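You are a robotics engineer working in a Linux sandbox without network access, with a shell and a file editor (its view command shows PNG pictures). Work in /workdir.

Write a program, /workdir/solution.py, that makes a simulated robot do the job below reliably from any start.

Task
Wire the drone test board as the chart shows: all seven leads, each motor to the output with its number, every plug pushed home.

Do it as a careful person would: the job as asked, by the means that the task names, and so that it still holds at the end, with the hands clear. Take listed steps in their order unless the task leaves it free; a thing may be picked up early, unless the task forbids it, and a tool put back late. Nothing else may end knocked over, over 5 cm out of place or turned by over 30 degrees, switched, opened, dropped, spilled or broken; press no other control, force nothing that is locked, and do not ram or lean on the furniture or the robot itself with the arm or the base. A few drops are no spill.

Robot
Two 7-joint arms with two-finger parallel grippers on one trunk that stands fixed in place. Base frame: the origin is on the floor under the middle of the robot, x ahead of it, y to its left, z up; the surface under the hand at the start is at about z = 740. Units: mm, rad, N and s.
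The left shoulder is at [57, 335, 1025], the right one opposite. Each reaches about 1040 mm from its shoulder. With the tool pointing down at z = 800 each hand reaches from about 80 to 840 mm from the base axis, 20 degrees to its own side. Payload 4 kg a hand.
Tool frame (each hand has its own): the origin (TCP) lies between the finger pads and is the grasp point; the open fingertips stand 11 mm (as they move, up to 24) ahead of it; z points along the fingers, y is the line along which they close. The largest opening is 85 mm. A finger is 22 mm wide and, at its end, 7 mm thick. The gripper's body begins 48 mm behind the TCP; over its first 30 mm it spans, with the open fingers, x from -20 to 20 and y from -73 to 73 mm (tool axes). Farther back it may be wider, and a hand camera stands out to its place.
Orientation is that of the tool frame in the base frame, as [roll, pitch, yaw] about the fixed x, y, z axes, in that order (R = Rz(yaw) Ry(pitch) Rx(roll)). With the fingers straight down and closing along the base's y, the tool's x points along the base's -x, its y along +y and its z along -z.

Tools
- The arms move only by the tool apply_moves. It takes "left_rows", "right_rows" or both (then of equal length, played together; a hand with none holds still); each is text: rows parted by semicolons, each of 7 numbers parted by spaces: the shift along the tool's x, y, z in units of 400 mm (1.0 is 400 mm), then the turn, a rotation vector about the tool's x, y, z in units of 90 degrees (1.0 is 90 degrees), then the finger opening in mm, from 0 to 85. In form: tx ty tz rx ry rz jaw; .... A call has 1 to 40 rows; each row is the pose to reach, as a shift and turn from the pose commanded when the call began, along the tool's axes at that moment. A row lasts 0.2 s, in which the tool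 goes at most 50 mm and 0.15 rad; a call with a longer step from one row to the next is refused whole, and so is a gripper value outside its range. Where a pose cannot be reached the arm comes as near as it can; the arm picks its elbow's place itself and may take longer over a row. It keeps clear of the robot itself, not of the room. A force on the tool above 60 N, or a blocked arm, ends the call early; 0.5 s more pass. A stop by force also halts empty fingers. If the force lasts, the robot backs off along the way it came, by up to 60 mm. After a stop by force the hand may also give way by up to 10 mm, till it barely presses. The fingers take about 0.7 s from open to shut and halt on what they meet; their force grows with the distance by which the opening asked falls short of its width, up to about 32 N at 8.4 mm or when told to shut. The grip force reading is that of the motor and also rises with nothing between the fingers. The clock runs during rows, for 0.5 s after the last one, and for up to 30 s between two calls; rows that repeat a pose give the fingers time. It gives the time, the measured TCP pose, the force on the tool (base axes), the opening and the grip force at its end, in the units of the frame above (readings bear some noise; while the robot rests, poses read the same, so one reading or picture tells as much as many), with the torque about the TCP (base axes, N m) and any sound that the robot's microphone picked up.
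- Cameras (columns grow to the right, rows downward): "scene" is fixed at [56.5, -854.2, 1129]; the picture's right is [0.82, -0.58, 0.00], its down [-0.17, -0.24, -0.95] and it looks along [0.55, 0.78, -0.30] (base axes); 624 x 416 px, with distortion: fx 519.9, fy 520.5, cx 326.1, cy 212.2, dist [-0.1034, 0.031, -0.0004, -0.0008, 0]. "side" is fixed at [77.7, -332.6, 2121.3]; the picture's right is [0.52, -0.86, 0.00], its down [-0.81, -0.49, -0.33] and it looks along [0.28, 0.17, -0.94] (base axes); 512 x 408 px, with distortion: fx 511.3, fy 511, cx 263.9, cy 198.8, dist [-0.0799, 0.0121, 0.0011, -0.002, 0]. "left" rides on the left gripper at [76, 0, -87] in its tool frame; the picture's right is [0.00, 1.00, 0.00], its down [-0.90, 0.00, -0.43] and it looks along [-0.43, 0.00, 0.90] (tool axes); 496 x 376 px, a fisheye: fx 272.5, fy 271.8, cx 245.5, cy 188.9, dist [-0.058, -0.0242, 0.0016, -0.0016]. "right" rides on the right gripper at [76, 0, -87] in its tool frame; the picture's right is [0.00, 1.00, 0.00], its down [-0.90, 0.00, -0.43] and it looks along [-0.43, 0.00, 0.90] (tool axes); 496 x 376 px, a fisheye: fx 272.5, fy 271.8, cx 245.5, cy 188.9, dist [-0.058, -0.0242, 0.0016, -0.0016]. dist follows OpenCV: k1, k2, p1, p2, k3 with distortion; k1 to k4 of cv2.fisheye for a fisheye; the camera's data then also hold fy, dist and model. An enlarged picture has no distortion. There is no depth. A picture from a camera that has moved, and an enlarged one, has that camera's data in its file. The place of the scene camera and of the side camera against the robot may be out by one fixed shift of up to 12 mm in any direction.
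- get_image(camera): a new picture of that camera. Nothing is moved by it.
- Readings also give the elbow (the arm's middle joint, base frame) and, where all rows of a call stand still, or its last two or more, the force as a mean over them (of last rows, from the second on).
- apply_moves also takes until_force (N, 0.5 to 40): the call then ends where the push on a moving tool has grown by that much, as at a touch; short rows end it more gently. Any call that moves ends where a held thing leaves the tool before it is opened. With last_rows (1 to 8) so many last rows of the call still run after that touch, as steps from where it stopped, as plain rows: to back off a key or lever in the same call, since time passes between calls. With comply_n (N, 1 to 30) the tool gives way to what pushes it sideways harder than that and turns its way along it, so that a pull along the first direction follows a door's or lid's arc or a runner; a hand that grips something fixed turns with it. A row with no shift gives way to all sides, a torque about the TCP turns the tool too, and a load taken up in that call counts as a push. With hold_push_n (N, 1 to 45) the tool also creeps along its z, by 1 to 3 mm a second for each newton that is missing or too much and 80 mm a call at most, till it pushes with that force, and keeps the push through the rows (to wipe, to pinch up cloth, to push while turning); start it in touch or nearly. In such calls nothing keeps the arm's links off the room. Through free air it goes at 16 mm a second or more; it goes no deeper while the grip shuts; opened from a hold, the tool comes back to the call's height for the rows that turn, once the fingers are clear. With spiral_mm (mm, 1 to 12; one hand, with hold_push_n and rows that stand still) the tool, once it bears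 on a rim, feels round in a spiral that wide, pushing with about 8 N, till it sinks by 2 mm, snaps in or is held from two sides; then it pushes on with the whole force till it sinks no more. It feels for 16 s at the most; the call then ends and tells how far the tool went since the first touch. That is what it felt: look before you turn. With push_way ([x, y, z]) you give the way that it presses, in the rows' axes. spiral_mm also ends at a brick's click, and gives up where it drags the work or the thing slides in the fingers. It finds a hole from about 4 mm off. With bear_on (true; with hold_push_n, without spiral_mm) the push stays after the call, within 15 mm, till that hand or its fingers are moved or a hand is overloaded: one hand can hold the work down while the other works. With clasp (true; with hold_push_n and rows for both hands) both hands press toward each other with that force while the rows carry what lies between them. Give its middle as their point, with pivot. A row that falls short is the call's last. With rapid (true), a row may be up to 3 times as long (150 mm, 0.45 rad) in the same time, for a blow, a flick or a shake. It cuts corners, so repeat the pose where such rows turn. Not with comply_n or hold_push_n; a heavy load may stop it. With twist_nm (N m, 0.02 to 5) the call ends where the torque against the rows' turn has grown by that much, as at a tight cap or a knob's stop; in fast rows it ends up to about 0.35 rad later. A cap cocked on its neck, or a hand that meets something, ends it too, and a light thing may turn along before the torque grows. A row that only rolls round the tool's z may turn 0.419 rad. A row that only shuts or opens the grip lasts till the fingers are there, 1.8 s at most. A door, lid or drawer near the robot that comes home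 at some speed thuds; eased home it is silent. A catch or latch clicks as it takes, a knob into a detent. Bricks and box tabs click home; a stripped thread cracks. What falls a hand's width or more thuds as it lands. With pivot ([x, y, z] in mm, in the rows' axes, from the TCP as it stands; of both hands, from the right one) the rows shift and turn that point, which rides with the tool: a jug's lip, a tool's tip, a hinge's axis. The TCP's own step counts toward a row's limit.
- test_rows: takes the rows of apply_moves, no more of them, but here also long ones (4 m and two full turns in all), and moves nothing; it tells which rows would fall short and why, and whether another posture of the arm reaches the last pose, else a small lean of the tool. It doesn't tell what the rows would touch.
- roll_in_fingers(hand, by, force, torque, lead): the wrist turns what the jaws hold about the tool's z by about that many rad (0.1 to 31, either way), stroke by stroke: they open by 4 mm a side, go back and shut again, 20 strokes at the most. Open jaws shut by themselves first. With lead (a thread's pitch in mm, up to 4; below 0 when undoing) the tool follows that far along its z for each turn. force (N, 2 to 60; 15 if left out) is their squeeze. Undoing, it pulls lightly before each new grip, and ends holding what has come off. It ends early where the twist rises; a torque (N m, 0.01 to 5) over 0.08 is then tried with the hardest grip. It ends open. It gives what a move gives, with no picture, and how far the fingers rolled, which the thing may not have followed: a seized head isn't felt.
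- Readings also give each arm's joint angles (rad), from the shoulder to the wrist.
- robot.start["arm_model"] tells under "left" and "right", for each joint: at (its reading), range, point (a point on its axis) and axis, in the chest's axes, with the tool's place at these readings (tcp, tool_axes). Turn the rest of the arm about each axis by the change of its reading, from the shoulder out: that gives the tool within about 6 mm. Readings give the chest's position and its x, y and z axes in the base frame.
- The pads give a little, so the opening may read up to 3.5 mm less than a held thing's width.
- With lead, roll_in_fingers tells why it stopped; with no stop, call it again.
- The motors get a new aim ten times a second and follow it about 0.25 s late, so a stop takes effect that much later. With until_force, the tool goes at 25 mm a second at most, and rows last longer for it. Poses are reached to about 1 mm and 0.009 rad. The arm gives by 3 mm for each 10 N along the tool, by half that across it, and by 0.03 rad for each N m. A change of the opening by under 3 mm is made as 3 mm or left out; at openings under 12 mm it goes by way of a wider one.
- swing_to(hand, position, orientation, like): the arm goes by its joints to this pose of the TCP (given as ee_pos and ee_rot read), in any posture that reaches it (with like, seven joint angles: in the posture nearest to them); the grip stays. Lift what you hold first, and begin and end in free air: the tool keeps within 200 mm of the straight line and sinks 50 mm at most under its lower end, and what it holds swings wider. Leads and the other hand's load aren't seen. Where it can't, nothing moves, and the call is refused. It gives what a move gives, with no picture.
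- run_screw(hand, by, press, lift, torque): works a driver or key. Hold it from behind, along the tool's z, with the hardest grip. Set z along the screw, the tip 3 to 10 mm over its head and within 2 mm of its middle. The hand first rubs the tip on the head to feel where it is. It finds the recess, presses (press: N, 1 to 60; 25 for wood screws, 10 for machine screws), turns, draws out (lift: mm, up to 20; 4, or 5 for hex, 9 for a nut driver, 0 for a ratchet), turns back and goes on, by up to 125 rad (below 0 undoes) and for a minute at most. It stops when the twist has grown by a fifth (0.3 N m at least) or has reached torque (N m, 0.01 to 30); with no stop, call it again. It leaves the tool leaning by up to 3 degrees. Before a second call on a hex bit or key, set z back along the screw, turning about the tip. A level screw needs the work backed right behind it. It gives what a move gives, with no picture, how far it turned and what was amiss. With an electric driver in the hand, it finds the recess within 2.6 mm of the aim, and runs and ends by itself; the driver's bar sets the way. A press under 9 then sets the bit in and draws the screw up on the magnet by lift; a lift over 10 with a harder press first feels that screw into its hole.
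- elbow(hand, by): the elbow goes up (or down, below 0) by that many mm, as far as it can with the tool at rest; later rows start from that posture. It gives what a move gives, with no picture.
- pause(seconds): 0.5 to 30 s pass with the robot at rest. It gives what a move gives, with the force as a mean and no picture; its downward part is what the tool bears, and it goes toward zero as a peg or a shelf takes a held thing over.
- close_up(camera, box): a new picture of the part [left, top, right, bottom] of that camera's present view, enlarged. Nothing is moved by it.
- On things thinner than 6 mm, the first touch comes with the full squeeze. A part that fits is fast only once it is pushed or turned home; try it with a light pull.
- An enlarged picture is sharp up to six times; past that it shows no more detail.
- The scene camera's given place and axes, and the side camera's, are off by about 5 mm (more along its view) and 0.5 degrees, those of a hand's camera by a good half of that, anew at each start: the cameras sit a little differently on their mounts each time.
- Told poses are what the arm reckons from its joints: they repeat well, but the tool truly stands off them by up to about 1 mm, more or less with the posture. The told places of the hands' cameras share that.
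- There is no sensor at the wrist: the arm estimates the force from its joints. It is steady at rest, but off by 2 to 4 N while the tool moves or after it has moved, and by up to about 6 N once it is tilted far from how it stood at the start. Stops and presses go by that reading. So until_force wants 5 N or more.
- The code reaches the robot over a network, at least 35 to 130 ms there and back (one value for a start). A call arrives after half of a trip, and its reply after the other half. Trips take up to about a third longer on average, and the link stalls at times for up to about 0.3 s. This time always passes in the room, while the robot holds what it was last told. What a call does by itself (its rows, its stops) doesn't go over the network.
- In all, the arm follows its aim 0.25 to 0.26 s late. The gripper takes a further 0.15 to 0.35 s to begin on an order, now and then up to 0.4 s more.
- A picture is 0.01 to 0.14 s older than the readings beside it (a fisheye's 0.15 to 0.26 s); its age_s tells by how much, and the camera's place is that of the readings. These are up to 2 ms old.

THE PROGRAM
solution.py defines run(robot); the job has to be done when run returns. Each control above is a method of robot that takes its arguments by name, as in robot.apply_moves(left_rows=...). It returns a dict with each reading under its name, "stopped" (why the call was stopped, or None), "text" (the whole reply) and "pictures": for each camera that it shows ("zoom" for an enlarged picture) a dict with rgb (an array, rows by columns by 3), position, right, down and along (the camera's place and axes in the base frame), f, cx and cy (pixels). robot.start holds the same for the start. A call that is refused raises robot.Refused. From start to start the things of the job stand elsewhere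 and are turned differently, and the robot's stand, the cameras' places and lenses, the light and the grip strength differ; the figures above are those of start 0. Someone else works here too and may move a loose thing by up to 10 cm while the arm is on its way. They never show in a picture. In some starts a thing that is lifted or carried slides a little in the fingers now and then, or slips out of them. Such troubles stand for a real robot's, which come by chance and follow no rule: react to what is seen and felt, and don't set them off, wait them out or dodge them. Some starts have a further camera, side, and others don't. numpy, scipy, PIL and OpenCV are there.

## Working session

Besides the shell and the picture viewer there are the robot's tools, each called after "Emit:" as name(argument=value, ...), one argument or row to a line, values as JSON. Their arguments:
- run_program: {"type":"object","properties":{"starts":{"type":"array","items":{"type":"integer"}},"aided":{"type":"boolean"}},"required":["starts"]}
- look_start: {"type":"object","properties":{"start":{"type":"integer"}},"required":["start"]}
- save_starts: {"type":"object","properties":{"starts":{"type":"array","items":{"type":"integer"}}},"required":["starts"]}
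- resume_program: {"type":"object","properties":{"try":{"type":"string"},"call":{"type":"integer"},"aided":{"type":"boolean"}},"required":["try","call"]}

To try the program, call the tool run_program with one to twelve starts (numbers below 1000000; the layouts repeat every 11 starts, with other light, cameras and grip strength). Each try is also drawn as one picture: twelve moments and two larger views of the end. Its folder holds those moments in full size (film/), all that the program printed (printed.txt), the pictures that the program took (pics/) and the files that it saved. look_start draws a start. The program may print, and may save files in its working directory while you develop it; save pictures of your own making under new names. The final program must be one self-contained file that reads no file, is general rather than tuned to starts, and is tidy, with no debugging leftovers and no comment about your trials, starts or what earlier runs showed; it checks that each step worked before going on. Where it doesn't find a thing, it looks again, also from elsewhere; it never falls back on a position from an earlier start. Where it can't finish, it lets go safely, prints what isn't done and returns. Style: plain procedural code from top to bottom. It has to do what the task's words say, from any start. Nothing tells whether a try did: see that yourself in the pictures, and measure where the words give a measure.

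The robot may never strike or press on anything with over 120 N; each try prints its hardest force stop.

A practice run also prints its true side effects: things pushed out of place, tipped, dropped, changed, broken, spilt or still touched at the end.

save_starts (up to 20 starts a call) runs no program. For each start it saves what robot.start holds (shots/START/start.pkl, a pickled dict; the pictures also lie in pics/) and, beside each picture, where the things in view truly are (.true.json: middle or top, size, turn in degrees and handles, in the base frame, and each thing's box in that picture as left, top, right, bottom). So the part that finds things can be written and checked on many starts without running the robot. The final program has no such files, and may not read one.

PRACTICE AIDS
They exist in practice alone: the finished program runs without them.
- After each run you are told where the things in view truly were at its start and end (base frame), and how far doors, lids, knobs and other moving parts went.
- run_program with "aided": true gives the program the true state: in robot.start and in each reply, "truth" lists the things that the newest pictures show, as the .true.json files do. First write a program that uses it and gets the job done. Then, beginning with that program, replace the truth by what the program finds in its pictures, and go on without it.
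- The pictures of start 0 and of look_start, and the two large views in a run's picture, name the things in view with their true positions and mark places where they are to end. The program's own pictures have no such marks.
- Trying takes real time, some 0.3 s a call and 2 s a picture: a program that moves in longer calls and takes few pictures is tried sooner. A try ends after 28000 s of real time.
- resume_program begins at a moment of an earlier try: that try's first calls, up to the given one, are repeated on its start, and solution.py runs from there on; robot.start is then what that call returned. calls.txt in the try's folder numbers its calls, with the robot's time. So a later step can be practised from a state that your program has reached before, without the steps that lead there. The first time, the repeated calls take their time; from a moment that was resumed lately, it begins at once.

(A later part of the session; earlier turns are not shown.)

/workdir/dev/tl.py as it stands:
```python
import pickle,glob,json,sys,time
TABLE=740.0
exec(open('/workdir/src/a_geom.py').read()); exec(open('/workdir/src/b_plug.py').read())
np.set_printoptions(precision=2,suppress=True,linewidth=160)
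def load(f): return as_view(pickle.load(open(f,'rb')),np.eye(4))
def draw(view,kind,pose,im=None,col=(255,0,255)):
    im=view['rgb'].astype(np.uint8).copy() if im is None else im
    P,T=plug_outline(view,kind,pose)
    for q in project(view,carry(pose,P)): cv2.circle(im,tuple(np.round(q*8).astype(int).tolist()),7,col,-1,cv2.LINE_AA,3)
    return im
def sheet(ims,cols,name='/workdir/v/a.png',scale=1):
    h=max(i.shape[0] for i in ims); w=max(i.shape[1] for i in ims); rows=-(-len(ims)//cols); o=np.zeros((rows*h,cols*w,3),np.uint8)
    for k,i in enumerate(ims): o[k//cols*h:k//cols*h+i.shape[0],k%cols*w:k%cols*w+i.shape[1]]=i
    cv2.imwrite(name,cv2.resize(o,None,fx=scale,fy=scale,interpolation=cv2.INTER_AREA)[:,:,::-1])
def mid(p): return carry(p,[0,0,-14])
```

```bash
cd /workdir; cat src/a_geom.py src/b_plug.py src/c_board.py
```

```text
"""Wires the drone test board: seven leads, each taken up with two hands and pushed home."""
import time
from types import SimpleNamespace

import cv2
import numpy as np
from scipy.ndimage import gaussian_filter1d, maximum_filter
from scipy.optimize import least_squares
from scipy.spatial.transform import Rotation

# ---------------------------------------------------------------- geometry

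X, Y, Z = np.eye(3)
DOWN = np.diag([-1.0, 1.0, -1.0])


def unit(v):
    return v / np.maximum(np.linalg.norm(v, axis=-1, keepdims=True), 1e-9)


def turn(axis, degrees):
    return Rotation.from_rotvec(unit(np.asarray(axis, float)) * np.radians(degrees)).as_matrix()


def rotvec(matrix):
    return Rotation.from_matrix(matrix).as_rotvec()


def frame(place, axes=np.eye(3)):
    pose = np.eye(4)
    pose[:3, :3], pose[:3, 3] = axes, place
    return pose


def inverse(pose):
    return frame(-pose[:3, :3].T @ pose[:3, 3], pose[:3, :3].T)


def carry(pose, points):
    return np.asarray(points, float) @ pose[:3, :3].T + pose[:3, 3]


def nudge(six):
    """The small pose given by a shift in mm and a rotation vector in degrees."""
    return frame(six[:3], Rotation.from_rotvec(np.radians(six[3:6])).as_matrix())


def shifted(pose, shift):
    return frame(pose[:3, 3] + shift, pose[:3, :3])


def apart(a, b):
    """Distance in mm and angle in degrees between two poses."""
    return (np.linalg.norm(a[:3, 3] - b[:3, 3]),
            np.degrees(np.linalg.norm(rotvec(a[:3, :3].T @ b[:3, :3]))))


def heading(v):
    return np.degrees(np.arctan2(v[1], v[0]))


def wrap(degrees):
    return (degrees + 180) % 360 - 180


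# ---------------------------------------------------------------- pictures

def project(view, points, pose=None):
    """Pixels at which a view shows points of the base frame."""
    v = carry(inverse(view["pose"] if pose is None else pose), points)
    if view["dist"] is None:
        flat = v[..., :2] / np.maximum(v[..., 2:], 1.0)
    else:
        r = np.maximum(np.linalg.norm(v[..., :2], axis=-1, keepdims=True), 1e-9)
        angle = np.minimum(np.arctan2(r, v[..., 2:]), 1.5)
        bent = angle * (1 + sum(k * angle ** (2 * i + 2) for i, k in enumerate(view["dist"])))
        flat = v[..., :2] / r * bent
    return flat * view["focal"] + view["middle"]


def as_view(picture, mount):
    told = frame(picture["position"], np.c_[picture["right"], picture["down"], picture["along"]])
    told[:3, :3] = Rotation.from_matrix(told[:3, :3]).as_matrix()
    return {"rgb": picture["rgb"].astype(np.float32), "told": told, "pose": told @ mount,
            "focal": np.array([picture["f"], picture.get("fy", picture["f"])]),
            "middle": np.array([picture["cx"], picture["cy"]]) - 0.5,
            "dist": picture["dist"] if picture.get("model") == "fisheye" else None}


def sample(image, pixels):
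    pixels = pixels.astype(np.float32)
    return cv2.remap(image, pixels[..., 0], pixels[..., 1], cv2.INTER_LINEAR, borderMode=cv2.BORDER_REPLICATE)


def in_picture(view, pixels, margin=0):
    size = np.array(view["rgb"].shape[1::-1])
    return np.all((pixels >= margin) & (pixels <= size - 1 - margin), axis=-1)


def find_edges(view, pixels, normals, reach):
    """The strongest colour step near each pixel along its normal: its place and its strength."""
    step = max(0.5, reach / 16)
    along = np.arange(-reach - 3 * step, reach + 3.1 * step, step)
    lines = pixels[:, None] + along[:, None] * normals[:, None]
    aside = (normals[:, ::-1] * [1, -1])[:, None] * max(1.0, step)
    profile = sum(sample(view["rgb"], lines + k * aside) for k in (-1, 0, 1)) / 3
    slope = np.linalg.norm(gaussian_filter1d(profile, 1.5, axis=1, order=1), axis=2)
    peaks = (slope[:, 1:-1] >= slope[:, :-2]) & (slope[:, 1:-1] > slope[:, 2:]) & (abs(along[1:-1]) <= reach)
    merit = peaks * np.sqrt(slope[:, 1:-1]) * np.exp(-0.8 * (along[1:-1] / reach) ** 2)
    best, rows = merit.argmax(axis=1) + 1, np.arange(len(pixels))
    before, top, after = (slope[rows, best + k] for k in (-1, 0, 1))
    offset = along[best] + step * 0.5 * (before - after) / np.minimum(before - 2 * top + after, -1e-6)
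    strength = top * 4 * peaks[rows, best - 1] * in_picture(view, pixels, reach + 2)
    return pixels + np.clip(offset, -reach, reach)[:, None] * normals, strength


def edge_marks(view, points, tangents, reach):
    """For points on an outline: the edges found in the picture, their normals and weights."""
    pixels = project(view, points)
    way = unit(project(view, points + 0.2 * tangents) - pixels)
    normals = way[:, ::-1] * [1, -1]
    found, strength = find_edges(view, pixels, normals, reach)
    return found, normals, np.clip((strength - 6) / 20, 0, 1)


def fit_to_edges(gaps, weights, values, spread, soft):
    """Values, held to zero by their spreads, that make the gaps to the edges small; wide gaps count little."""
    slopes = np.stack([gaps(values + step) - gaps(values - step) for step in 0.01 * np.eye(len(values))], axis=1) / 0.02
    idle = gaps(values) - slopes @ values
    for _ in range(12):
        pulls = slopes.T * weights / (1 + ((idle + slopes @ values) / soft) ** 2) / 0.25 ** 2
        values = np.linalg.solve(pulls @ slopes + np.diag(1 / spread ** 2), -pulls @ idle)
    return values

# ---------------------------------------------------------------- plugs
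# A plug's frame lies in the middle of its body's front face: z along the pins, y along its width
# (toward the red band), x through its thickness. A seated plug has the axes DOWN.

PLUGS = {
    "red": {"body": (11.0, 21.0, 28.0), "round": 1.5, "nose": 9.7, "cable": 4.6, "colours": ("yellow", "red")},
    "black": {"body": (11.0, 13.0, 28.0), "round": 2.5, "nose": 9.5, "cable": 3.6, "colours": ("black", "black")},
    "white": {"body": (10.0, 17.0, 28.0), "round": 1.5, "nose": 9.0, "cable": 4.0, "colours": ("white", "white")},
    "blue": {"body": (11.9, 14.85, 25.9), "round": 1.5, "nose": 13.5, "cable": 4.6, "colours": ("blue", "blue")},
}


def rod(y, *rings):
    """Corner points of a round part, from (z, radius) pairs."""
    a = np.arange(20) * np.pi / 10
    return np.vstack([np.c_[r * np.cos(a), y + r * np.sin(a), z + 0 * a] for z, r in rings])


def block(*rings):
    """Corner points of an angular part, from (z, thickness, width) triples."""
    return np.array([(i * t / 2, j * w / 2, z) for z, t, w in rings for i in (-1, 1) for j in (-1, 1)])


def rounded(thick, wide, long, radius):
    corners = block((-radius, thick - 2 * radius, wide - 2 * radius),
                    (radius - long, thick - 2 * radius, wide - 2 * radius))
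    ways = unit(np.array([(i, j, k) for i in range(3) for j in range(3) for k in range(3)][1:], float))
    return np.vstack([c + radius * ways * np.sign(c + [0, 0, long / 2]) for c in corners])


def plug_parts(kind, cable=8.0):
    """The convex parts of a plug with a piece of its cable, as (name, corner points)."""
    plug = PLUGS[kind]
    long, nose, r = plug["body"][2], plug["nose"], plug["cable"] / 2
    noses = {
        "red": [rod(5.5, (0, 2.5), (nose - 2, 2.5), (nose, 1.4)), rod(-5.5, (0, 1.9), (nose - 2, 1.9), (nose, 1.0))],
        "black": [rod(0, (0, 2.75), (nose - 2, 2.75), (nose, 1.4))],
        "white": [block((0, 4.3, 12.1), (nose - 1.7, 4.3, 12.1), (nose, 2.4, 10.2))],
        "blue": [block((0, 7.9, 11.8), (nose - 2.3, 7.9, 11.8), (nose, 4.4, 9.4))],
    }[kind]
    return [("body", rounded(*plug["body"], plug["round"])), *(("nose", n) for n in noses),
            ("sleeve", rod(0, (-long, 4.3), (-long - 7.4, 3.2))),
            ("cable", rod(0, (-long - 7.4, r), (-long - 7.4 - cable, r)))]


def silhouettes(view, parts, pose):
    """The parts as a view shows them, the farthest first: name, outline in the plug and in pixels."""
    eye = carry(inverse(pose), view["pose"][:3, 3])
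    shown = []
    for name, corners in sorted(parts, key=lambda part: tuple(
            -abs(eye[i] - np.clip(eye[i], part[1][:, i].min(), part[1][:, i].max())) for i in (2, 1))):
        pixels = project(view, carry(pose, corners)).astype(np.float32)
        hull = cv2.convexHull(pixels, returnPoints=False)[:, 0]
        shown.append((name, corners[hull], pixels[hull]))
    return shown


def plug_outline(view, kind, pose, held=False):
    """Points, in the plug's frame, along its visible outlines, and their tangents; of a held plug,
    not those beside the finger pads."""
    shown = silhouettes(view, plug_parts(kind), pose)
    points, tangents = [], []
    for i, (name, corners, _) in enumerate(shown):
        if name == "cable":
            continue
        sides = np.roll(corners, -1, axis=0) - corners
        ends = np.r_[0, np.cumsum(np.linalg.norm(sides, axis=1))]
        places = np.arange(0.35, ends[-1], 0.7)
        side = np.searchsorted(ends, places) - 1
        ways = unit(sides[side])
        along = corners[side] + ways * (places - ends[side])[:, None]
        for point, way, pixel in zip(along, ways, project(view, carry(pose, along))):
            if held and name == "body" and point[2] < -6 and abs(point[1]) > PLUGS[kind]["body"][1] / 2 - 1.5:
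                continue
            if all(cv2.pointPolygonTest(cover, tuple(pixel), True) < -2 for _, _, cover in shown[i + 1:]):
                points.append(point)
                tangents.append(way)
    return np.array(points), np.array(tangents)


def ramp(values, low, high):
    return np.clip((values - low) / (high - low), 0, 1)


def tints(rgb):
    """Red against blue, green against both, and brightness, all as logarithms."""
    red, green, blue = np.moveaxis(np.log(rgb + 12), -1, 0)
    return np.stack([red - blue, green - (red + blue) / 2, (red + green + blue) / 3], axis=-1)


def table_tints(rgb):
    """The tints of the light blue table top in a picture, or None if it hardly shows."""
    t = tints(rgb[::3, ::3]).reshape(-1, 3)
    t = t[(t[:, 0] < -0.09) & (t[:, 0] > -0.8) & (abs(t[:, 1]) < 0.13) & (t[:, 2] > 4.3)]
    if len(t) < 0.04 * rgb[::3, ::3, 0].size:
        return None
    return np.median(t[t[:, 2] >= np.percentile(t[:, 2], 40)], axis=0)


def colour_maps(rgb, table):
    """How much each pixel looks like each colour, from 0 to 1."""
    table = np.array([-0.3, 0.03, 5.2]) if table is None else table
    warm, green, bright = np.moveaxis(tints(rgb) - table, -1, 0)
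    grey = max(-table[0], 0.16)
    neutral = ramp(warm / grey, 0.3, 0.7) * ramp(warm - grey, 0.45, 0.3)
    return {
        "yellow": ramp(warm - grey, 0.25, 0.55) * ramp(green, 0.02, 0.1),
        "red": ramp(warm - grey, 0.2, 0.5) * ramp(green, -0.05, -0.15),
        "blue": ramp(warm, -0.2, -0.45) * ramp(green, 0.12, 0.04),
        "black": np.maximum(ramp(bright, -0.7, -1.0) * ramp(abs(warm - 0.8 * grey), 0.5, 0.3),
                            ramp(bright, -0.25, -0.5) * neutral),
        "white": ramp(bright, -0.9, -0.6) * neutral,
        "table": ramp(warm / grey, 0.7, 0.3) * ramp(warm, -0.45, -0.25) * ramp(bright, -1.0, -0.7),
    }


def search_plug(view, kind, poses, normal, radius, scale, cable=12.0, count=None):
    """Slides a plug, in each of some poses, over the plane through them. Gives (score, pose) pairs:
    the best place for each pose, or with `count` so many best places of all."""
    eye, centre = view["pose"][:3, 3], middle(poses[0])
    normal = unit(normal) * np.sign(normal @ (centre - eye))
    first = unit(np.cross(normal, Y if abs(normal[1]) < 0.7 else X))
    axes = np.c_[first, np.cross(normal, first), normal]
    local = axes.T @ (centre - eye)
    flat = {"pose": frame(eye, axes), "focal": scale * local[2], "middle": -scale * local[:2], "dist": None}
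    parts = plug_parts(kind, cable)
    shapes = [silhouettes(flat, parts, pose) for pose in poses]
    half = int(max(abs(pixels).max() for shape in shapes for _, _, pixels in shape) + 5 * scale)
    span = half + int(radius * scale)
    steps = np.arange(-span, span + 1) / scale
    pixels = project(view, centre + steps[None, :, None] * axes[:, 0] + steps[:, None, None] * axes[:, 1])
    maps = colour_maps(sample(view["rgb"], pixels), table_tints(view["rgb"]))
    body_map, cable_map = ((maps[c] * in_picture(view, pixels)).astype(np.float32) for c in PLUGS[kind]["colours"])
    if kind == "red":
        body_map = np.maximum(body_map, 0.5 * cable_map)
    rim_map = np.float32(np.maximum(body_map, 0.5 * (1 - maps["table"])))
    scores = []
    for shape in shapes:
        label = np.zeros((2 * half + 1, 2 * half + 1), np.uint8)
        for name, _, outline in shape:
            cv2.fillConvexPoly(label, np.round((outline + half) * 16).astype(np.int32),
                               {"body": 1, "cable": 2, "sleeve": 3 if kind == "red" else 1, "nose": 3}[name], shift=4)
        gap = cv2.distanceTransform((label == 0).astype(np.uint8), cv2.DIST_L2, 3) / scale
        around = (gap > 1.5 / scale) & (gap < 5)
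        by_cord = cv2.dilate((label == 2).astype(np.uint8), np.ones((int(9 * scale),) * 2)) > 0
        body, rim, cord, cord_rim = (
            cv2.matchTemplate(colour, np.float32(mask / max(mask.sum(), 1)), cv2.TM_CCORR) for colour, mask in
            ((body_map, label == 1), (rim_map, around), (cable_map, label == 2), (cable_map, around & by_cord)))
        scores.append(body ** 2 * (1 - rim) ** 2 * (0.55 + 0.45 * (cord - cord_rim)))
    if count is None:
        peaks = [(i, *np.unravel_index(score.argmax(), score.shape)) for i, score in enumerate(scores)]
    else:
        best, which = np.max(scores, axis=0), np.argmax(scores, axis=0)
        rows, columns = np.nonzero(best == maximum_filter(best, int(15 * scale)))
        peaks = [(which[rows[i], columns[i]], rows[i], columns[i]) for i in np.argsort(-best[rows, columns])[:count]]
    return [(float(scores[i][row, column]), shifted(poses[i], axes[:, :2] @ (np.array([column, row]) - span + half) / scale))
            for i, row, column in peaks]


def fit_plug(views, kind, start, expected, spread, reaches=(2.0, 1.5, 1.0, 0.6, 0.4), held=False):
    """Lays a plug's outline onto the edges in some views. `spread` tells how far, along and about its own
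    axes, it may be from `expected`. Gives the pose and the share of the outline that met an edge."""
    centre = frame([0, 0, -14])
    scales = [view["focal"][0] / np.linalg.norm(middle(start) - view["pose"][:3, 3]) for view in views]
    offset = inverse(expected @ centre) @ start @ centre
    values = np.r_[offset[:3, 3], np.degrees(rotvec(offset[:3, :3])), np.zeros(2 * len(views))]
    spread = np.r_[spread, np.full(2 * len(views), 0.25 if len(views) > 1 else 0.02)]

    def pose_of(values):
        return expected @ centre @ nudge(values) @ inverse(centre)

    def gaps(values):
        pose = pose_of(values)
        return np.concatenate([np.sum(((project(view, carry(pose, points)) - found) / scale + drift) * normals, axis=1)
                               for view, scale, drift, (points, found, normals, _) in
                               zip(views, scales, values[6:].reshape(-1, 2), marks)])

    for reach in reaches:
        pose, marks = pose_of(values), []
        for view, scale, drift in zip(views, scales, values[6:].reshape(-1, 2)):
            points, tangents = plug_outline(view, kind, pose, held)
            marks.append((points, *edge_marks(dict(view, middle=view["middle"] + drift * scale), carry(pose, points),
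                                              tangents @ pose[:3, :3].T, max(2.0, reach * scale))))
        weights = np.concatenate([mark[3] for mark in marks])
        values = fit_to_edges(gaps, weights, values, spread, reach / 4)
    return pose_of(values), float(np.mean((abs(gaps(values)) < 0.22) * np.minimum(2 * weights, 1)))


def search_held(view, kind, expected):
    """The pose near an expected one, slid between the pads, whose outline lies best on edges."""
    points, tangents = plug_outline(view, kind, expected, held=True)
    scale = view["focal"][0] / np.linalg.norm(middle(expected) - view["pose"][:3, 3])
    soft = cv2.GaussianBlur(16 * np.sqrt(view["rgb"]), (0, 0), 0.35 * scale)
    way = unit(project(view, carry(expected, points + 0.2 * tangents)) - project(view, carry(expected, points)))
    shifts = np.mgrid[0:1, -2.4:2.5:0.3, -13:13.1:0.3].reshape(3, -1).T
    pixels = project(view, carry(expected, points + shifts[:, None]))
    across, down = (sample(cv2.Sobel(soft, cv2.CV_32F, dx, 1 - dx) * scale / 8, pixels) for dx in (1, 0))
    over = np.sum((across * way[:, 1:] - down * way[:, :1]) ** 2, axis=2)
    along = np.sum((across * way[:, :1] + down * way[:, 1:]) ** 2, axis=2)
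    scores = np.mean(np.tanh(np.sqrt(np.maximum(over - 2 * along, 0)) / 40), axis=1) - 0.006 * abs(shifts[:, 2])
    return expected @ frame(shifts[scores.argmax()])


def crossing(views, points):
    """Where the rays from some views through a point each come closest to one another."""
    eyes = [view["pose"][:3, 3] for view in views]
    across = [np.eye(3) - np.outer(unit(point - eye), unit(point - eye)) for eye, point in zip(eyes, points)]
    return np.linalg.solve(sum(across), sum(a @ eye for a, eye in zip(across, eyes)))


def spun(plug, degrees):
    """The same plug, turned about the upright through its middle."""
    return plug_at(middle(plug), turn(Z, degrees) @ plug[:3, :3])


def leaning(plug, tilts, rolls):
    """A hanging plug's poses when it is tilted by these angles, each in all directions, and rolled by those."""
    ways = [turn(turn(Z, way) @ X, tilt) for tilt in tilts for way in np.linspace(0, 360, 1 + tilt // 4, endpoint=False)]
    return [plug_at(middle(plug), way @ turn(Z, roll) @ plug[:3, :3]) for way in ways for roll in rolls]


def plug_in_views(views, kind, upright, tilts):
    """The pose of a plug that hangs near an upright one, from two views, and the share of its outline that fits."""
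    poses = leaning(upright, tilts, range(-60, 91, 30))
    pairs = sorted(zip(*(search_plug(view, kind, poses, Z, 32, 1.2, cable=8) for view in views)),
                   key=lambda pair: -pair[0][0] * pair[1][0])
    starts = [plug_at(crossing(views, [middle(a), middle(b)]), a[:3, :3]) for (_, a), (_, b) in pairs[:12]]
    return max((fit_plug(views, kind, start, start, [4, 4, 4, 10, 10, 15], (3, 2, 1.2, 0.6, 0.6)) for start in starts),
               key=lambda fit: fit[1])


def middle(plug):
    return carry(plug, [0, 0, -14])


def plug_at(place, axes):
    """The pose of a plug with these axes and the middle of its body at this place."""
    return frame(place, axes) @ frame([0, 0, 14])


def lying(kind, place, level, degrees, on_edge=False):
    """A plug that lies on a level, flat or on its narrow side, with its pins toward a heading."""
    axes = turn(Z, degrees) @ np.c_[Z, -Y, X] @ turn(Z, 90 * on_edge)
    return plug_at([place[0], place[1], level + PLUGS[kind]["body"][int(on_edge)] / 2], axes)


def band_side(view, plug):
    """Above 0 where a red lead's plug shows its band on the plug's +y side, below 0 on the other."""
    face = 5.5 * np.sign(carry(inverse(plug), view["pose"][:3, 3])[0])
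    along, across = np.meshgrid(np.linspace(-10, -3.5, 6), np.linspace(7, 9.5, 4))
    green = [np.median(tints(sample(view["rgb"], project(view, carry(
        plug, np.dstack([0 * along + face, side * across, along])))))[..., 1]) for side in (1, -1)]
    return green[1] - green[0]

# ---------------------------------------------------------------- the board
# The board's frame lies in the middle of the plane of its sockets, x away from the robot.

SOCKETS = {
    "MOTOR 1": ("red", 54, -128), "OUT 1": ("red", 54, -56), "OUT 3": ("red", 54, 56), "MOTOR 3": ("red", 54, 128),
    "OUT 4": ("red", 10, -56), "OUT 2": ("red", 10, 56), "MOTOR 4": ("red", -54, -128), "MOTOR 2": ("red", -54, 128),
    "hub 12 V": ("black", 32, 0), "computer 12 V": ("black", -52, 0),
    "CAMERA": ("white", 2, -128), "USB": ("white", -52, -46),
    "SCANNER": ("blue", 2, 128), "LAN": ("blue", -52, 46),
}
# The chart's connections, those far from the robot first so that no plug stands in a later one's way.
CHART = [("OUT 1", "MOTOR 1"), ("OUT 3", "MOTOR 3"), ("hub 12 V", "computer 12 V"),
         ("OUT 4", "MOTOR 4"), ("OUT 2", "MOTOR 2"), ("CAMERA", "USB"), ("SCANNER", "LAN")]
SOCKET_HEIGHT = 36.0
BOARD_HALF = np.array([82.0, 192.0])


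def socket_pose(board, name):
    """The pose of a plug that is home in this socket."""
    return board @ frame([*SOCKETS[name][1:], 0], DOWN)


def rectangle(half_x, low_y, high_y):
    corners = np.array([(-half_x, low_y, 0), (half_x, low_y, 0), (half_x, high_y, 0), (-half_x, high_y, 0)])
    sides = np.roll(corners, -1, axis=0) - corners
    return [(c + share * s, unit(s)) for c, s in zip(corners, sides) for share in np.linspace(0.15, 0.85, 7)]


def circle(y, radius):
    return [(np.array([radius * np.cos(a), y + radius * np.sin(a), 0]), np.array([-np.sin(a), np.cos(a), 0]))
            for a in np.arange(16) * np.pi / 8]


def socket_outlines(names):
    """Points and tangents, in the board's frame, of the outlines that these sockets show."""
    shapes = {"red": rectangle(7.1, -12.1, 18.1) + circle(5.5, 2.95) + circle(-5.5, 2.23), "black": circle(0, 3.12) * 2,
              "white": rectangle(2.78, -6.57, 6.57), "blue": rectangle(4.45, -6.45, 6.45)}
    pairs = [(point + [*SOCKETS[name][1:], 0], way) for name in names for point, way in shapes[SOCKETS[name][0]]]
    return np.array([p for p, _ in pairs]), np.array([w for _, w in pairs])


def search_board(view, level):
    """The board's rough pose, from the pattern of its eight yellow and red sockets, or None."""
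    xs, ys = np.arange(330, 900, 1.0), np.arange(-450, 450, 1.0)
    pixels = project(view, np.dstack([*np.meshgrid(xs, ys, indexing="ij"), np.full((len(xs), len(ys)), level)]))
    maps = colour_maps(sample(view["rgb"], pixels), table_tints(view["rgb"]))
    marks = np.float32(np.maximum(maps["yellow"], maps["red"]) * in_picture(view, pixels))
    marks = cv2.morphologyEx(marks, cv2.MORPH_CLOSE, np.ones((8, 8)))
    blobs = np.clip(cv2.blur(marks, (31, 15)) - cv2.blur(marks, (45, 29)), 0, 1)
    pattern = np.array([(x, y + 3, 0) for kind, x, y in SOCKETS.values() if kind == "red"], float)
    best = (0.25, None)
    for degrees in np.arange(-25, 25.1, 1):
        cells = np.round(pattern @ turn(Z, degrees).T).astype(int)
        votes = np.mean([np.roll(blobs, -cell[:2], axis=(0, 1)) for cell in cells], axis=0)
        i, j = np.unravel_index(votes.argmax(), votes.shape)
        if votes[i, j] > best[0]:
            best = (votes[i, j], frame([xs[i], ys[j], level], turn(Z, degrees)))
    return best[1]


def board_in_view(view, board, names, spread, reaches):
    """Lays socket outlines onto a view's edges: the board's pose as that view tells it, and the share that fits."""
    points, tangents = socket_outlines(names)
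    centre = frame(points.mean(axis=0))
    scale = view["focal"][0] / np.linalg.norm(carry(board, points[0]) - view["pose"][:3, 3])

    def pose_of(six):
        return board @ centre @ nudge(six) @ inverse(centre)

    def gaps(six):
        return np.sum((project(view, carry(pose_of(six), points)) - found) * normals, axis=1) / scale

    six, warm = np.zeros(6), dict(view, rgb=np.repeat(view["rgb"][..., :1] - view["rgb"][..., 2:], 3, axis=2))
    for reach in reaches:
        pose = pose_of(six)
        found, normals, weights = edge_marks(view if reach < 2 else warm, carry(pose, points),
                                             tangents @ pose[:3, :3].T, max(1.5, reach * scale))
        six = fit_to_edges(gaps, weights, six, spread, reach / 3)
    return pose_of(six), float(np.mean((abs(gaps(six)) < max(0.25, 0.7 / scale)) * np.minimum(2 * weights, 1)))


def solve_mounts(sights, board):
    """The board's pose and each hand camera's true seat, from (hand, told camera pose, board as seen) triples."""
    def misfit(values):
        guess = board @ nudge(np.r_[values[:3], 0, 0, values[3]])
        gaps = [values[4:] / np.tile([2.5] * 3 + [0.3] * 3, 2)]
        for hand, told, seen in sights:
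            seat = nudge(values[4:10] if hand == "left" else values[10:])
            gap = inverse(guess) @ told @ seat @ inverse(told) @ seen
            gaps.append(np.r_[gap[:3, 3] / 0.5, np.degrees(rotvec(gap[:3, :3])) / 0.15])
        return np.concatenate(gaps)

    values = least_squares(misfit, np.zeros(16), loss="soft_l1", f_scale=2).x
    return board @ nudge(np.r_[values[:3], 0, 0, values[3]]), {"left": nudge(values[4:10]), "right": nudge(values[10:])}
```

```bash
cd /workdir; for s in 6 7; do echo == $s; grep -E "TROUBLE|FAULT|seated|real " runs/020_start$s/log.txt | cut -c1-190; done
```

```text
== 6
t=185.5 c=87 seated OUT 1 
FAULT in plug_second red {'left': None, 'right': 'good'}
t=189.3 c=90 TROUBLE injected: the held thing left the tool grip={'left': None, 'right': 'good'} stuck=0
t=256.9 c=120 TROUBLE stopped in row 6 (right hand): the arm was blocked (upper arm on something outside); the commanded pose is now the measured one grip={'left': None, 'right': 'good'} stu
t=306.4 c=141 TROUBLE stopped in row 4 (right hand): the arm was blocked (upper arm on something outside); the commanded pose is now the measured one grip={'left': None, 'right': 'good'} stu
t=351.4 c=163 TROUBLE the hanging plug is not to be made out grip={'left': None, 'right': 'good'} stuck=2
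t=529.3 c=245 seated OUT 1 
t=546.6 c=258 seated MOTOR 1 
t=579.6 c=278 TROUBLE the hanging plug is not to be made out grip={'left': None, 'right': 'flat'} stuck=0
t=841.9 c=412 seated OUT 3 
FAULT in plug_second red {'left': 'good', 'right': None}
t=846.1 c=415 TROUBLE injected: the held thing left the tool grip={'left': 'good', 'right': None} stuck=0
t=892.5 c=438 TROUBLE the hanging plug's pose is not to be made out grip={'left': 'good', 'right': None} stuck=0
t=918.7 c=450 TROUBLE the hanging plug is not to be made out grip={'left': 'good', 'right': None} stuck=1
t=941.4 c=462 TROUBLE the hanging plug is not to be made out grip={'left': 'good', 'right': None} stuck=2
t=1106.9 c=538 seated OUT 3 
t=1135.8 c=554 seated MOTOR 3 
FAULT in pick_up black {'left': 'flat', 'right': None}
t=1150.9 c=566 TROUBLE injected: the held thing left the tool grip={'left': 'flat', 'right': None} stuck=0
t=1256.5 c=630 seated hub 12 V 
t=1273.7 c=642 seated computer 12 V 
t=1410.9 c=720 seated OUT 4 
t=1443.7 c=735 seated MOTOR 4 
FAULT in pick_up red {'left': 'flat', 'right': None}
t=1471.3 c=754 TROUBLE injected: the held thing left the tool grip={'left': 'flat', 'right': None} stuck=0
t=1709.6 c=878 seated OUT 2 
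t=1738.2 c=893 seated MOTOR 2 
t=1768.2 c=910 TROUBLE the right wrist has turned over grip={'left': 'flat', 'right': None} stuck=0
FAULT in plug_first white {'left': 'good', 'right': 'good'}
t=1845.6 c=950 TROUBLE injected: the held thing left the tool grip={'left': 'good', 'right': 'good'} stuck=0
t=1875.1 c=963 TROUBLE the hanging plug's pose is not to be made out grip={'left': 'good', 'right': None} stuck=0
t=1901.5 c=973 TROUBLE the hanging plug's pose is not to be made out grip={'left': 'good', 'right': None} stuck=1
t=1910.4 c=975 TROUBLE the right hand ended 30 mm and 5 degrees short of its goal grip={'left': 'good', 'right': None} stuck=2
t=1913.2 c=977 TROUBLE stopped in row 3 (right hand): the force on the tool passed its limit at 62 N (the readings are from after the stop) (hand on the other arm); the commanded pose is now
t=1916.2 c=979 TROUBLE the right hand ended 22 mm and 5 degrees short of its goal grip={'left': 'good', 'right': None} stuck=4
t=1919.2 c=981 TROUBLE stopped in row 4 (right hand): the force on the tool passed its limit at 63 N (the readings are from after the stop) (hand on the other arm); the commanded pose is now
t=1922.3 c=983 TROUBLE the right hand ended 24 mm and 5 degrees short of its goal grip={'left': 'good', 'right': None} stuck=6
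t=1925.3 c=985 TROUBLE the right hand ended 24 mm and 6 degrees short of its goal grip={'left': 'good', 'right': None} stuck=7
FAULT in pick_up blue {'left': None, 'right': 'flat'}
t=1985.8 c=1009 TROUBLE injected: the held thing left the tool grip={'left': None, 'right': 'flat'} stuck=0
t=2097.3 c=1075 seated LAN 
t=2105.4 c=1080 TROUBLE the left hand ended 9 mm and 0 degrees short of its goal grip={'left': 'good', 'right': None} stuck=0
t=2135.0 c=1098 seated SCANNER 
t=2221.2 c=1144 TROUBLE stopped in row 11 (right hand): the arm was blocked (upper arm on something outside); the commanded pose is now the measured one grip={'left': None, 'right': 'poor'} 
t=2268.2 c=1165 TROUBLE stopped in row 7 (right hand): the arm was blocked (upper arm on something outside); the commanded pose is now the measured one grip={'left': None, 'right': 'poor'} s
t=2279.8 c=1170 TROUBLE the right hand ended 27 mm and 24 degrees short of its goal grip={'left': None, 'right': 'poor'} stuck=2
t=2406.3 c=1221 TROUBLE the hanging plug's pose is not to be made out grip={'left': None, 'right': 'flat'} stuck=0
t=2555.8 c=1296 seated USB 
t=2586.9 c=1310 seated CAMERA 
real 2951 s
== 7
FAULT in bring_round red {'left': None, 'right': 'flat'}
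t=74.8 c=33 TROUBLE injected: the held thing left the tool grip={'left': None, 'right': 'flat'} stuck=0
t=197.0 c=105 seated OUT 1 
t=215.1 c=119 seated MOTOR 1 
FAULT in bring_round red {'left': None, 'right': 'flat'}
t=234.0 c=132 TROUBLE injected: the held thing left the tool grip={'left': None, 'right': 'flat'} stuck=0
t=377.2 c=203 TROUBLE the hanging plug is not to be made out grip={'left': None, 'right': 'good'} stuck=0
t=445.3 c=231 TROUBLE the hanging plug is not to be made out grip={'left': None, 'right': 'good'} stuck=1
t=532.4 c=267 TROUBLE the hanging plug is not to be made out grip={'left': None, 'right': 'good'} stuck=2
t=699.9 c=341 TROUBLE the hanging plug is not to be made out grip={'left': 'good', 'right': None} stuck=0
t=756.7 c=374 seated OUT 3 
t=774.8 c=388 seated MOTOR 3 
t=873.6 c=448 seated hub 12 V 
t=891.1 c=460 seated computer 12 V 
t=924.4 c=481 TROUBLE the hanging plug is not to be made out grip={'left': None, 'right': 'flat'} stuck=0
t=947.3 c=493 TROUBLE the hanging plug is not to be made out grip={'left': None, 'right': 'flat'} stuck=1
t=969.7 c=505 TROUBLE the hanging plug is not to be made out grip={'left': None, 'right': 'flat'} stuck=2
t=1027.2 c=528 TROUBLE the fingers had no room beside the plug grip={'left': None, 'right': None} stuck=0
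FAULT in let_hang red {'left': 'good', 'right': 'flat'}
t=1092.3 c=567 TROUBLE injected: the held thing left the tool grip={'left': 'good', 'right': 'flat'} stuck=0
t=1169.8 c=606 seated OUT 4 
t=1195.9 c=621 seated MOTOR 4 
FAULT in bring_round red {'left': None, 'right': 'flat'}
t=1251.3 c=659 TROUBLE injected: the held thing left the tool grip={'left': None, 'right': 'flat'} stuck=0
t=1307.6 c=694 TROUBLE the hanging plug faces the wrong way grip={'left': None, 'right': 'flat'} stuck=3
t=1616.6 c=856 TROUBLE the hanging plug does not come to hang straight grip={'left': 'good', 'right': None} stuck=0
t=1799.7 c=959 TROUBLE the hanging plug does not come to hang straight grip={'left': 'good', 'right': None} stuck=1
t=2026.4 c=1082 TROUBLE the hanging plug does not come to hang straight grip={'left': 'good', 'right': None} stuck=2
t=2321.5 c=1217 TROUBLE the hanging plug does not come to hang straight grip={'left': 'flat', 'right': None} stuck=0
t=2545.4 c=1327 TROUBLE the hanging plug does not come to hang straight grip={'left': 'flat', 'right': None} stuck=1
t=2806.1 c=1456 TROUBLE the hanging plug does not come to hang straight grip={'left': 'flat', 'right': None} stuck=2
t=2833.4 c=1464 TROUBLE the left hand ended 182 mm and 1 degrees short of its goal grip={'left': None, 'right': None} stuck=3
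t=2836.0 c=1466 TROUBLE the left hand ended 168 mm and 0 degrees short of its goal grip={'left': None, 'right': None} stuck=4
t=2838.6 c=1468 TROUBLE the left hand ended 154 mm and 1 degrees short of its goal grip={'left': None, 'right': None} stuck=5
t=2841.2 c=1470 TROUBLE the left hand ended 141 mm and 0 degrees short of its goal grip={'left': None, 'right': None} stuck=6
t=2843.8 c=1472 TROUBLE the left hand ended 129 mm and 1 degrees short of its goal grip={'left': None, 'right': None} stuck=7
t=2917.2 c=1513 TROUBLE the left wrist has turned over grip={'left': None, 'right': 'good'} stuck=0
t=2983.1 c=1547 seated USB 
FAULT in plug_second white {'left': None, 'right': 'good'}
t=2988.0 c=1550 TROUBLE injected: the held thing left the tool grip={'left': None, 'right': 'good'} stuck=0
t=3034.0 c=1574 TROUBLE the hanging plug's pose is not to be made out grip={'left': None, 'right': 'good'} stuck=0
t=3060.1 c=1586 TROUBLE the hanging plug is not to be made out grip={'left': None, 'right': 'good'} stuck=1
t=3083.7 c=1597 TROUBLE the hanging plug's pose is not to be made out grip={'left': None, 'right': 'good'} stuck=2
t=3221.9 c=1654 TROUBLE the hanging plug's pose is not to be made out grip={'left': None, 'right': 'flat'} stuck=0
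t=3340.5 c=1709 seated USB 
t=3356.2 c=1721 seated CAMERA 
FAULT in plug_first blue {'left': 'good', 'right': 'good'}
t=3441.1 c=1771 TROUBLE injected: the held thing left the tool grip={'left': 'good', 'right': 'good'} stuck=0
t=3507.7 c=1807 seated LAN 
t=3526.0 c=1821 seated SCANNER 
t=3801.1 c=1960 TROUBLE the hanging plug does not come to hang straight grip={'left': 'flat', 'right': None} stuck=0
t=4029.2 c=2072 TROUBLE the hanging plug does not come to hang straight grip={'left': 'flat', 'right': None} stuck=1
t=4285.9 c=2201 TROUBLE the hanging plug does not come to hang straight grip={'left': 'flat', 'right': None} stuck=2
t=4425.5 c=2271 TROUBLE the hanging plug is not to be made out grip={'left': 'flat', 'right': None} stuck=0
t=4448.4 c=2283 TROUBLE the hanging plug is not to be made out grip={'left': 'flat', 'right': None} stuck=1
t=4558.1 c=2336 TROUBLE the hanging plug faces the wrong way grip={'left': 'flat', 'right': None} stuck=5
t=4861.5 c=2472 TROUBLE the hanging plug does not come to hang straight grip={'left': 'flat', 'right': None} stuck=0
t=5089.4 c=2579 TROUBLE the hanging plug does not come to hang straight grip={'left': 'flat', 'right': None} stuck=1
t=5349.3 c=2704 TROUBLE the hanging plug does not come to hang straight grip={'left': 'flat', 'right': None} stuck=2
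t=5571.5 c=2811 TROUBLE the hanging plug faces the wrong way grip={'left': 'flat', 'right': None} stuck=3
t=5880.1 c=2949 TROUBLE the hanging plug does not come to hang straight grip={'left': 'flat', 'right': None} stuck=0
t=6105.0 c=3054 TROUBLE the hanging plug does not come to hang straight grip={'left': 'flat', 'right': None} stuck=1
t=6367.1 c=3180 TROUBLE the hanging plug does not come to hang straight grip={'left': 'flat', 'right': None} stuck=2
t=6686.0 c=3330 TROUBLE the hanging plug does not come to hang straight grip={'left': 'flat', 'right': None} stuck=0
real 8067 s
```

```bash
cd /workdir; cat dev/notes.py | head -40; cat dev/raw.py; awk '/ c=258 seated/,/c=300 /' runs/020_start6/log.txt | cut -c1-230 | head -70
```

```text
exec(open('/workdir/dev/tl.py').read()); exec(open('/workdir/src/c_board.py').read())
def loadn(f):
    d=pickle.load(open(f,'rb')); d['view']['rgb']=cv2.imdecode(d['view']['rgb'],1).astype(np.float32); return d
def picture(f):
    d=loadn(f); v=d['view']; im=v['rgb'].astype(np.uint8).copy()
    if d['pose'] is not None:
        if d['kind'] in PLUGS: draw(v,d['kind'],d['pose'],im)
        else:
            for q in project(v,carry(d['pose'],socket_outlines([d['kind']])[0])): cv2.circle(im,tuple(np.round(q*8).astype(int).tolist()),7,(0,255,255),-1,cv2.LINE_AA,3)
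    cv2.putText(im,f.split('/')[-2][:3]+f.split('/')[-2][9:]+' '+f.split('/')[-1][:-4],(4,18),0,0.6,(255,0,0),2); return im
if __name__=='__main__':
    cols,scale=int(sys.argv[1]),float(sys.argv[2]); F=[]
    for a in sys.argv[3:]:
        run,ns=a.split(':'); run=run.replace('_','_start')
        for n in ns.split(','): F+=glob.glob('/workdir/runs/%s/n%03d_*.pkl'%(run,int(n)))
    sheet([picture(f) for f in F],cols,scale=scale)
exec(open('/workdir/dev/notes.py').read().split("if __name__")[0])
cols,scale=int(sys.argv[1]),float(sys.argv[2]); F=[]
for a in sys.argv[3:]:
    run,ns=a.split(':'); run=run.replace('_','_start')
    for n in ns.split(','): F+=glob.glob('/workdir/runs/%s/n%03d_*.pkl'%(run,int(n)))
ims=[]
for f in F:
    im=loadn(f)['view']['rgb'].astype(np.uint8).copy(); cv2.putText(im,f.split('/')[-2][:3]+f.split('/')[-2][9:]+' '+f.split('/')[-1][:-4],(4,18),0,0.6,(255,0,0),2); ims.append(im)
sheet(ims,cols,scale=scale)
t=546.6 c=258 seated MOTOR 1 
  c259 t=548.5 apply  l [504.6 310.2 964.4] q=[ 1.6 -2.1 -1.7 -1. ] sw=81 F=[-0.3, 1.0, 0.8] w=85.2 | r [ 505.3 -309.9  965.4] q=[ 1.6 -2.1 -1.7 -1. ] sw=79 F=[2.0, 0.9, 0.0] w=85.2
     >> hardest press of base, trunk or arm so far: 66 N
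     >> stops so far: 2
n048 t=548.5 c=260 survey None found=[(0.45, 723.0, 267.0), (0.35, 436.0, 255.0)]
n049 t=548.5 c=261 survey None found=[(0.42, 475.0, -491.0), (0.36, 533.0, -342.0), (0.18, 813.0, -367.0)]
  c262 t=551.7 apply  l [504.5 310.1 965.4] q=[ 1.6 -2.1 -1.7 -1. ] sw=81 F=[-0.8, 1.3, -1.0] w=85.2 | r [ 475.8 -490.9  966.1] q=[ 1.6 -2.  -1.7 -0.6] sw=83 F=[-0.1, 1.1, -1.0] w=35.2
     >> hardest press of base, trunk or arm so far: 66 N
     >> stops so far: 2
  c263 t=553.7 apply  r [ 474.8 -490.3  844.5] q=[ 1.8 -1.9 -1.6 -0.7] sw=82 F=[1.1, 0.9, 0.6] w=35.2
     >> hardest press of base, trunk or arm so far: 66 N
     >> stops so far: 2
n050 t=553.7 c=264 lying red at [ 476.9 -489.9  745.7] axis [-0.97 -0.19  0.14] yaw 11 TRUE [-0.1  0.5  1.9] tilt 93/82 merits=[0.96 0.96 0.97 0.34 0.37 0.33] edge=False band=-1.0
  c265 t=555.9 apply  r [ 477.  -490.   781.7] q=[ 1.8 -1.7 -1.5 -0.5] sw=84 F=[0.9, 0.3, 2.1] w=32.5
     >> hardest press of base, trunk or arm so far: 66 N
     >> stops so far: 2
  c266 t=557.7 apply {'until_force': 8} r [ 477.1 -490.   765.6] q=[ 1.8 -1.7 -1.5 -0.5] sw=83 F=[0.8, 0.5, 0.9] w=32.5
     >> hardest press of base, trunk or arm so far: 66 N
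     >> stops so far: 2
  c267 t=558.9 apply  r [ 477.1 -490.   765.6] q=[ 1.8 -1.7 -1.5 -0.5] sw=83 F=[0.6, 0.5, 1.0] w=20.8
     >> hardest press of base, trunk or arm so far: 66 N
     >> stops so far: 2
  c268 t=561.9 apply  r [ 544.2 -476.1 1090.6] q=[ 1.1 -2.2 -1.9 -0.1] sw=67 F=[0.0, 1.2, -3.7] w=20.8
     >> hardest press of base, trunk or arm so far: 66 N
     >> stops so far: 2
  c269 t=564.9 apply  r [ 450.3 -391.  1089.3] q=[ 1.5 -2.3 -1.8  0.9] sw=69 F=[1.2, 0.1, -1.5] w=21.2
     >> hardest press of base, trunk or arm so far: 66 N
     >> stops so far: 2
  c270 t=568.9 apply  l [443.9  98.9 943.6] q=[ 1.9 -1.9 -1.5  0.1] sw=110 F=[-0.2, 2.9, -0.2] w=85.2 | r [ 445.8  -69.7 1084.8] q=[ 1.3 -2.4 -1.7  0.4] sw=57 F=[0.4, -0.5, -0.7] w=21.2
     >> hardest press of base, trunk or arm so far: 66 N
     >> stops so far: 2
  c271 t=575.5 pause {'seconds': 6.0} 
     >> hardest press of base, trunk or arm so far: 66 N
     >> stops so far: 2
n051 t=575.5 c=274 hanging red at [482.  -24.  830.3] axis [-0.63  0.44 -0.64] yaw 19 swing=0.0 score=0.22
  c275 t=579.6 pause {'seconds': 2.0} 
     >> hardest press of base, trunk or arm so far: 66 N
     >> stops so far: 2
n052 t=579.6 c=278 hanging red at [482.  -24.  830.3] axis [-0.63  0.44 -0.64] yaw 19 swing=0.0 score=0.21
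t=579.6 c=278 TROUBLE the hanging plug is not to be made out grip={'left': None, 'right': 'flat'} stuck=0
  c279 t=582.4 pause {'seconds': 1} 
     >> hardest press of base, trunk or arm so far: 66 N
     >> stops so far: 2
  c280 t=583.9 apply  l [444.  130.4 994.5] q=[ 1.8 -2.  -1.6  0.1] sw=112 F=[-2.3, 1.3, -1.9] w=85.2
     >> hardest press of base, trunk or arm so far: 66 N
     >> stops so far: 2
  c281 t=587.3 apply  l [506.4 309.7 965.7] q=[ 1.6 -2.1 -1.7 -1. ] sw=79 F=[-0.8, 0.6, 0.0] w=85.2
     >> hardest press of base, trunk or arm so far: 66 N
     >> stops so far: 2
  c282 t=592.1 apply  l [476.9  90.  943.9] q=[ 1.5 -2.  -1.7  0.7] sw=115 F=[-1.5, 1.2, -0.5] w=85.2 | r [ 444.8  -69.7 1085.9] q=[ 1.3 -2.4 -1.7  0.4] sw=57 F=[0.6, 1.4, -3.2] w=20.8
     >> hardest press of base, trunk or arm so far: 66 N
     >> stops so far: 2
  c283 t=598.7 pause {'seconds': 6.0} 
     >> hardest press of base, trunk or arm so far: 66 N
     >> stops so far: 2
n053 t=598.7 c=286 hanging red at [466.  -27.  830.3] axis [-0.76  0.09 -0.64] yaw -1 swing=0.0 score=0.36
  c287 t=601.5 elbow {'hand': 'left', 'by': 105.36245778460088} l [476.7  90.  943.6] q=[ 1.5 -2.3 -1.4  0.9] sw=90 F=[-1.7, 1.2, -0.5] w=85.2
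     >> hardest press of base, trunk or arm so far: 66 N
     >> stops so far: 2
  c288 t=603.7 apply  l [465.9  24.6 919. ] q=[ 1.8 -2.1 -1.   0.2] sw=75 F=[-1.2, 2.7, -0.1] w=85.2
     >> hardest press of base, trunk or arm so far: 66 N
     >> stops so far: 2
n054 t=603.7 c=289 second red at [477.7   8.4 855.2] axis [-0.53 -0.4  -0.75] yaw -149 TRUE [ 0.5 -1.   0. ] tilt 41/41 share=0.8 band=0.66
t=603.7 c=289 pose away=-58.83 ahead=40.87 aside=-5.26
  c290 t=609.4 elbow {'hand': 'left', 'by': -56.35221423809556} l [466.3  23.4 918.6] q=[ 1.8 -1.9 -1.1  0.1] sw=88 F=[-0.9, 1.3, 0.3] w=85.2
     >> hardest press of base, trunk or arm so far: 66 N
     >> stops so far: 2
  c291 t=611.0 apply  l [483.2  54.  903.7] q=[ 1.7 -2.1 -1.1  0.4] sw=103 F=[-1.8, 1.3, 1.2] w=60.4
     >> hardest press of base, trunk or arm so far: 66 N
     >> stops so far: 2
```

```bash
cd /workdir; python3 dev/raw.py 4 0.6 020_6:48,49,50,51,53,54,55,56; grep -E "^n0(5[4-9]|6[0-9]|7[0-9])|pose away" runs/020_start6/log.txt | awk '/t=60[0-9]/,/t=84/' | cut -c1-200 | head -40
```

```text
n054 t=603.7 c=289 second red at [477.7   8.4 855.2] axis [-0.53 -0.4  -0.75] yaw -149 TRUE [ 0.5 -1.   0. ] tilt 41/41 share=0.8 band=0.66
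t=603.7 c=289 pose away=-58.83 ahead=40.87 aside=-5.26
n055 t=638.2 c=306 hanging red at [474.   -6.  830.3] axis [-0.36  0.68 -0.64] yaw -9 TRUE [-1.5 12.7  1.4] tilt 25/50 swing=0.71 score=0.38
n056 t=641.7 c=308 second red at [477.3   3.3 838.9] axis [-0.32 -0.27 -0.91] yaw -146 TRUE [ 0.6 -2.2  0.6] tilt 25/25 share=0.93 band=0.51
t=641.7 c=308 pose away=-56.05 ahead=24.83 aside=-3.02
n057 t=655.2 c=313 hanging red at [480.   12.  830.3] axis [-0.41 -0.09 -0.91] yaw -121 swing=0.0 score=0.39
n058 t=658.6 c=315 second red at [484.8  23.6 838.7] axis [-0.14 -0.4  -0.9 ] yaw -116 TRUE [ 1.5 -1.4  0.1] tilt 25/25 share=0.89 band=1.1
t=658.6 c=315 pose away=-26.32 ahead=24.91 aside=-3.65
n059 t=690.7 c=331 hanging red at [481.   13.  830.3] axis [-0.41 -0.09 -0.91] yaw -121 TRUE [ 4.7 -1.4 -3.9] tilt 23/25 swing=0.0 score=0.37
n060 t=694.1 c=333 second red at [484.8  17.5 834.2] axis [-0.09 -0.38 -0.92] yaw -113 TRUE [ 1.  -1.   0.9] tilt 23/23 share=0.82 band=1.23
t=694.1 c=333 pose away=-22.51 ahead=22.6 aside=-3.95
n061 t=719.3 c=347 hanging red at [484.   10.  830.3] axis [ 0.    0.42 -0.91] yaw 2 TRUE [-0.1  3.2  4.1] tilt 20/25 swing=0.0 score=0.35
n062 t=722.8 c=349 second red at [484.5  13.6 828.9] axis [-0.05 -0.34 -0.94] yaw -109 TRUE [ 1.7 -1.1  0.3] tilt 20/20 share=0.92 band=1.36
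t=722.8 c=349 pose away=-19.14 ahead=19.53 aside=-3.55
n063 t=725.4 c=351 closer red at [484.5  13.8 829. ] axis [-0.06 -0.34 -0.94] yaw -109 TRUE [ 1.6 -1.   0.5] tilt 20/20 share=0.92
n064 t=729.0 c=354 held red at [486.   12.9 829.2] axis [-0.05 -0.34 -0.94] yaw -109 TRUE [ 1.4 -1.4  0.7] tilt 20/20 share=0.88 moved=[ 0.1  0.7  0.4 -0.2  0.   0. ] grip=[-0.   0.7 -0.5 -0.2  0.1  0
n065 t=745.1 c=362 hanging red at [432.  -58.  830.3] axis [-0.41 -0.09 -0.91] yaw 89 swing=1.01 score=0.55
n066 t=750.1 c=365 second red at [434.  -69.  840.2] axis [-0.37 -0.23 -0.9 ] yaw -236 TRUE [-0.3  1.9  0.2] tilt 26/26 share=0.81 band=1.39
t=750.1 c=365 pose away=-34.05 ahead=0.72 aside=-25.87
n067 t=783.2 c=382 hanging red at [433.  -60.  830.3] axis [-0.41 -0.09 -0.91] yaw 89 TRUE [ 9.6  1.7 -6.7] tilt 22/25 swing=0.0 score=0.41
n068 t=788.4 c=385 second red at [435.8 -67.9 836.8] axis [-0.31 -0.2  -0.93] yaw -239 TRUE [ 0.1  2.  -0.4] tilt 22/22 share=0.8 band=1.55
t=788.4 c=385 pose away=-31.18 ahead=-0.63 aside=-21.82
n069 t=800.4 c=390 closer red at [435.9 -68.  837.1] axis [-0.31 -0.2  -0.93] yaw -239 TRUE [-0.2  1.9 -0.1] tilt 22/22 share=0.84
n070 t=804.0 c=393 held red at [438.4 -67.5 837.2] axis [-0.3  -0.2  -0.93] yaw -239 TRUE [-0.9  1.7  0.9] tilt 21/21 share=0.89 moved=[-0.1  0.2 -1.2  0.1 -0.   0. ] grip=[-1.1  0.2 -1.7  0.1 -0.3  0
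n071 t=810.4 c=395 held red at [510.6  88.1 964.9] axis [ 0.  0. -1.] yaw -0 TRUE [ 0.6 -0.1 -0.1] tilt 1/0 share=0.89 moved=[ 0.1  0.1  0.  -0.2  0.1  0. ] grip=[ 0.1  0.8 -0.5 -0.4  0.1  0. ]
n072 t=810.4 c=396 held red at [510.5 -87.  965.7] axis [ 0.01 -0.   -1.  ] yaw 0 TRUE [ 0.5 -1.   0.6] tilt 1/1 share=0.84 moved=[-0.1  0.1  0.2  0.1 -0.   0. ] grip=[-1.3  0.3 -1.5  0.3 -0.3  0. ]
n073 t=816.8 c=400 held red at [659.7   6.5 811.4] axis [ 0. -0. -1.] yaw 0 TRUE [ 0.7 -1.5  0.4] tilt 0/0 share=0.85 moved=[-0.1  0.1 -0.1 -0.  -0.   0. ] grip=[-1.3  0.4 -1.6  0.2 -0.3  0.1]
n074 t=816.8 c=400 socket OUT 3 share=0.9 off=[0.44 0.85 0.32]
n075 t=869.3 c=428 held red at [659.6   5.9 840.5] axis [ 0.   -0.01 -1.  ] yaw -0 TRUE [ 0.6 -0.9  0.5] tilt 0/0 share=0.9 moved=[ 0.2  0.2 -0.1 -0.   0.1  0. ] grip=[-0.2  0.6  0.1  0.1 -0.   0.1]
n076 t=887.5 c=435 hanging red at [445.  -50.  830.3] axis [ 0.  0. -1.] yaw -210 swing=0.0 score=0.27
n077 t=892.5 c=438 second red at [445.3 -95.5 868.6] axis [ 0.    0.93 -0.36] yaw -180 TRUE [-0.3 -7.5 -7.7] tilt 22/69 share=0.28 band=-0.07
n078 t=914.7 c=446 hanging red at [418.  -45.  830.3] axis [ 0.76  0.09 -0.64] yaw -179 swing=0.0 score=0.19
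n079 t=918.7 c=450 hanging red at [418.  -45.  830.3] axis [ 0.76  0.09 -0.64] yaw -179 swing=0.0 score=0.19
t=1013.1 c=492 pose away=0.28 ahead=-0.96 aside=0.09
t=1052.4 c=513 pose away=-26.25 ahead=3.25 aside=-3.18
t=1192.2 c=590 pose away=-0.86 ahead=1.9 aside=-0.22
t=1221.4 c=607 pose away=-30.6 ahead=3.71 aside=-0.46
t=1307.5 c=661 pose away=0.38 ahead=-1.11 aside=-0.0
t=1371.1 c=694 pose away=-26.79 ahead=3.91 aside=1.9
t=1524.4 c=785 pose away=97.64 ahead=29.41 aside=-33.68
```

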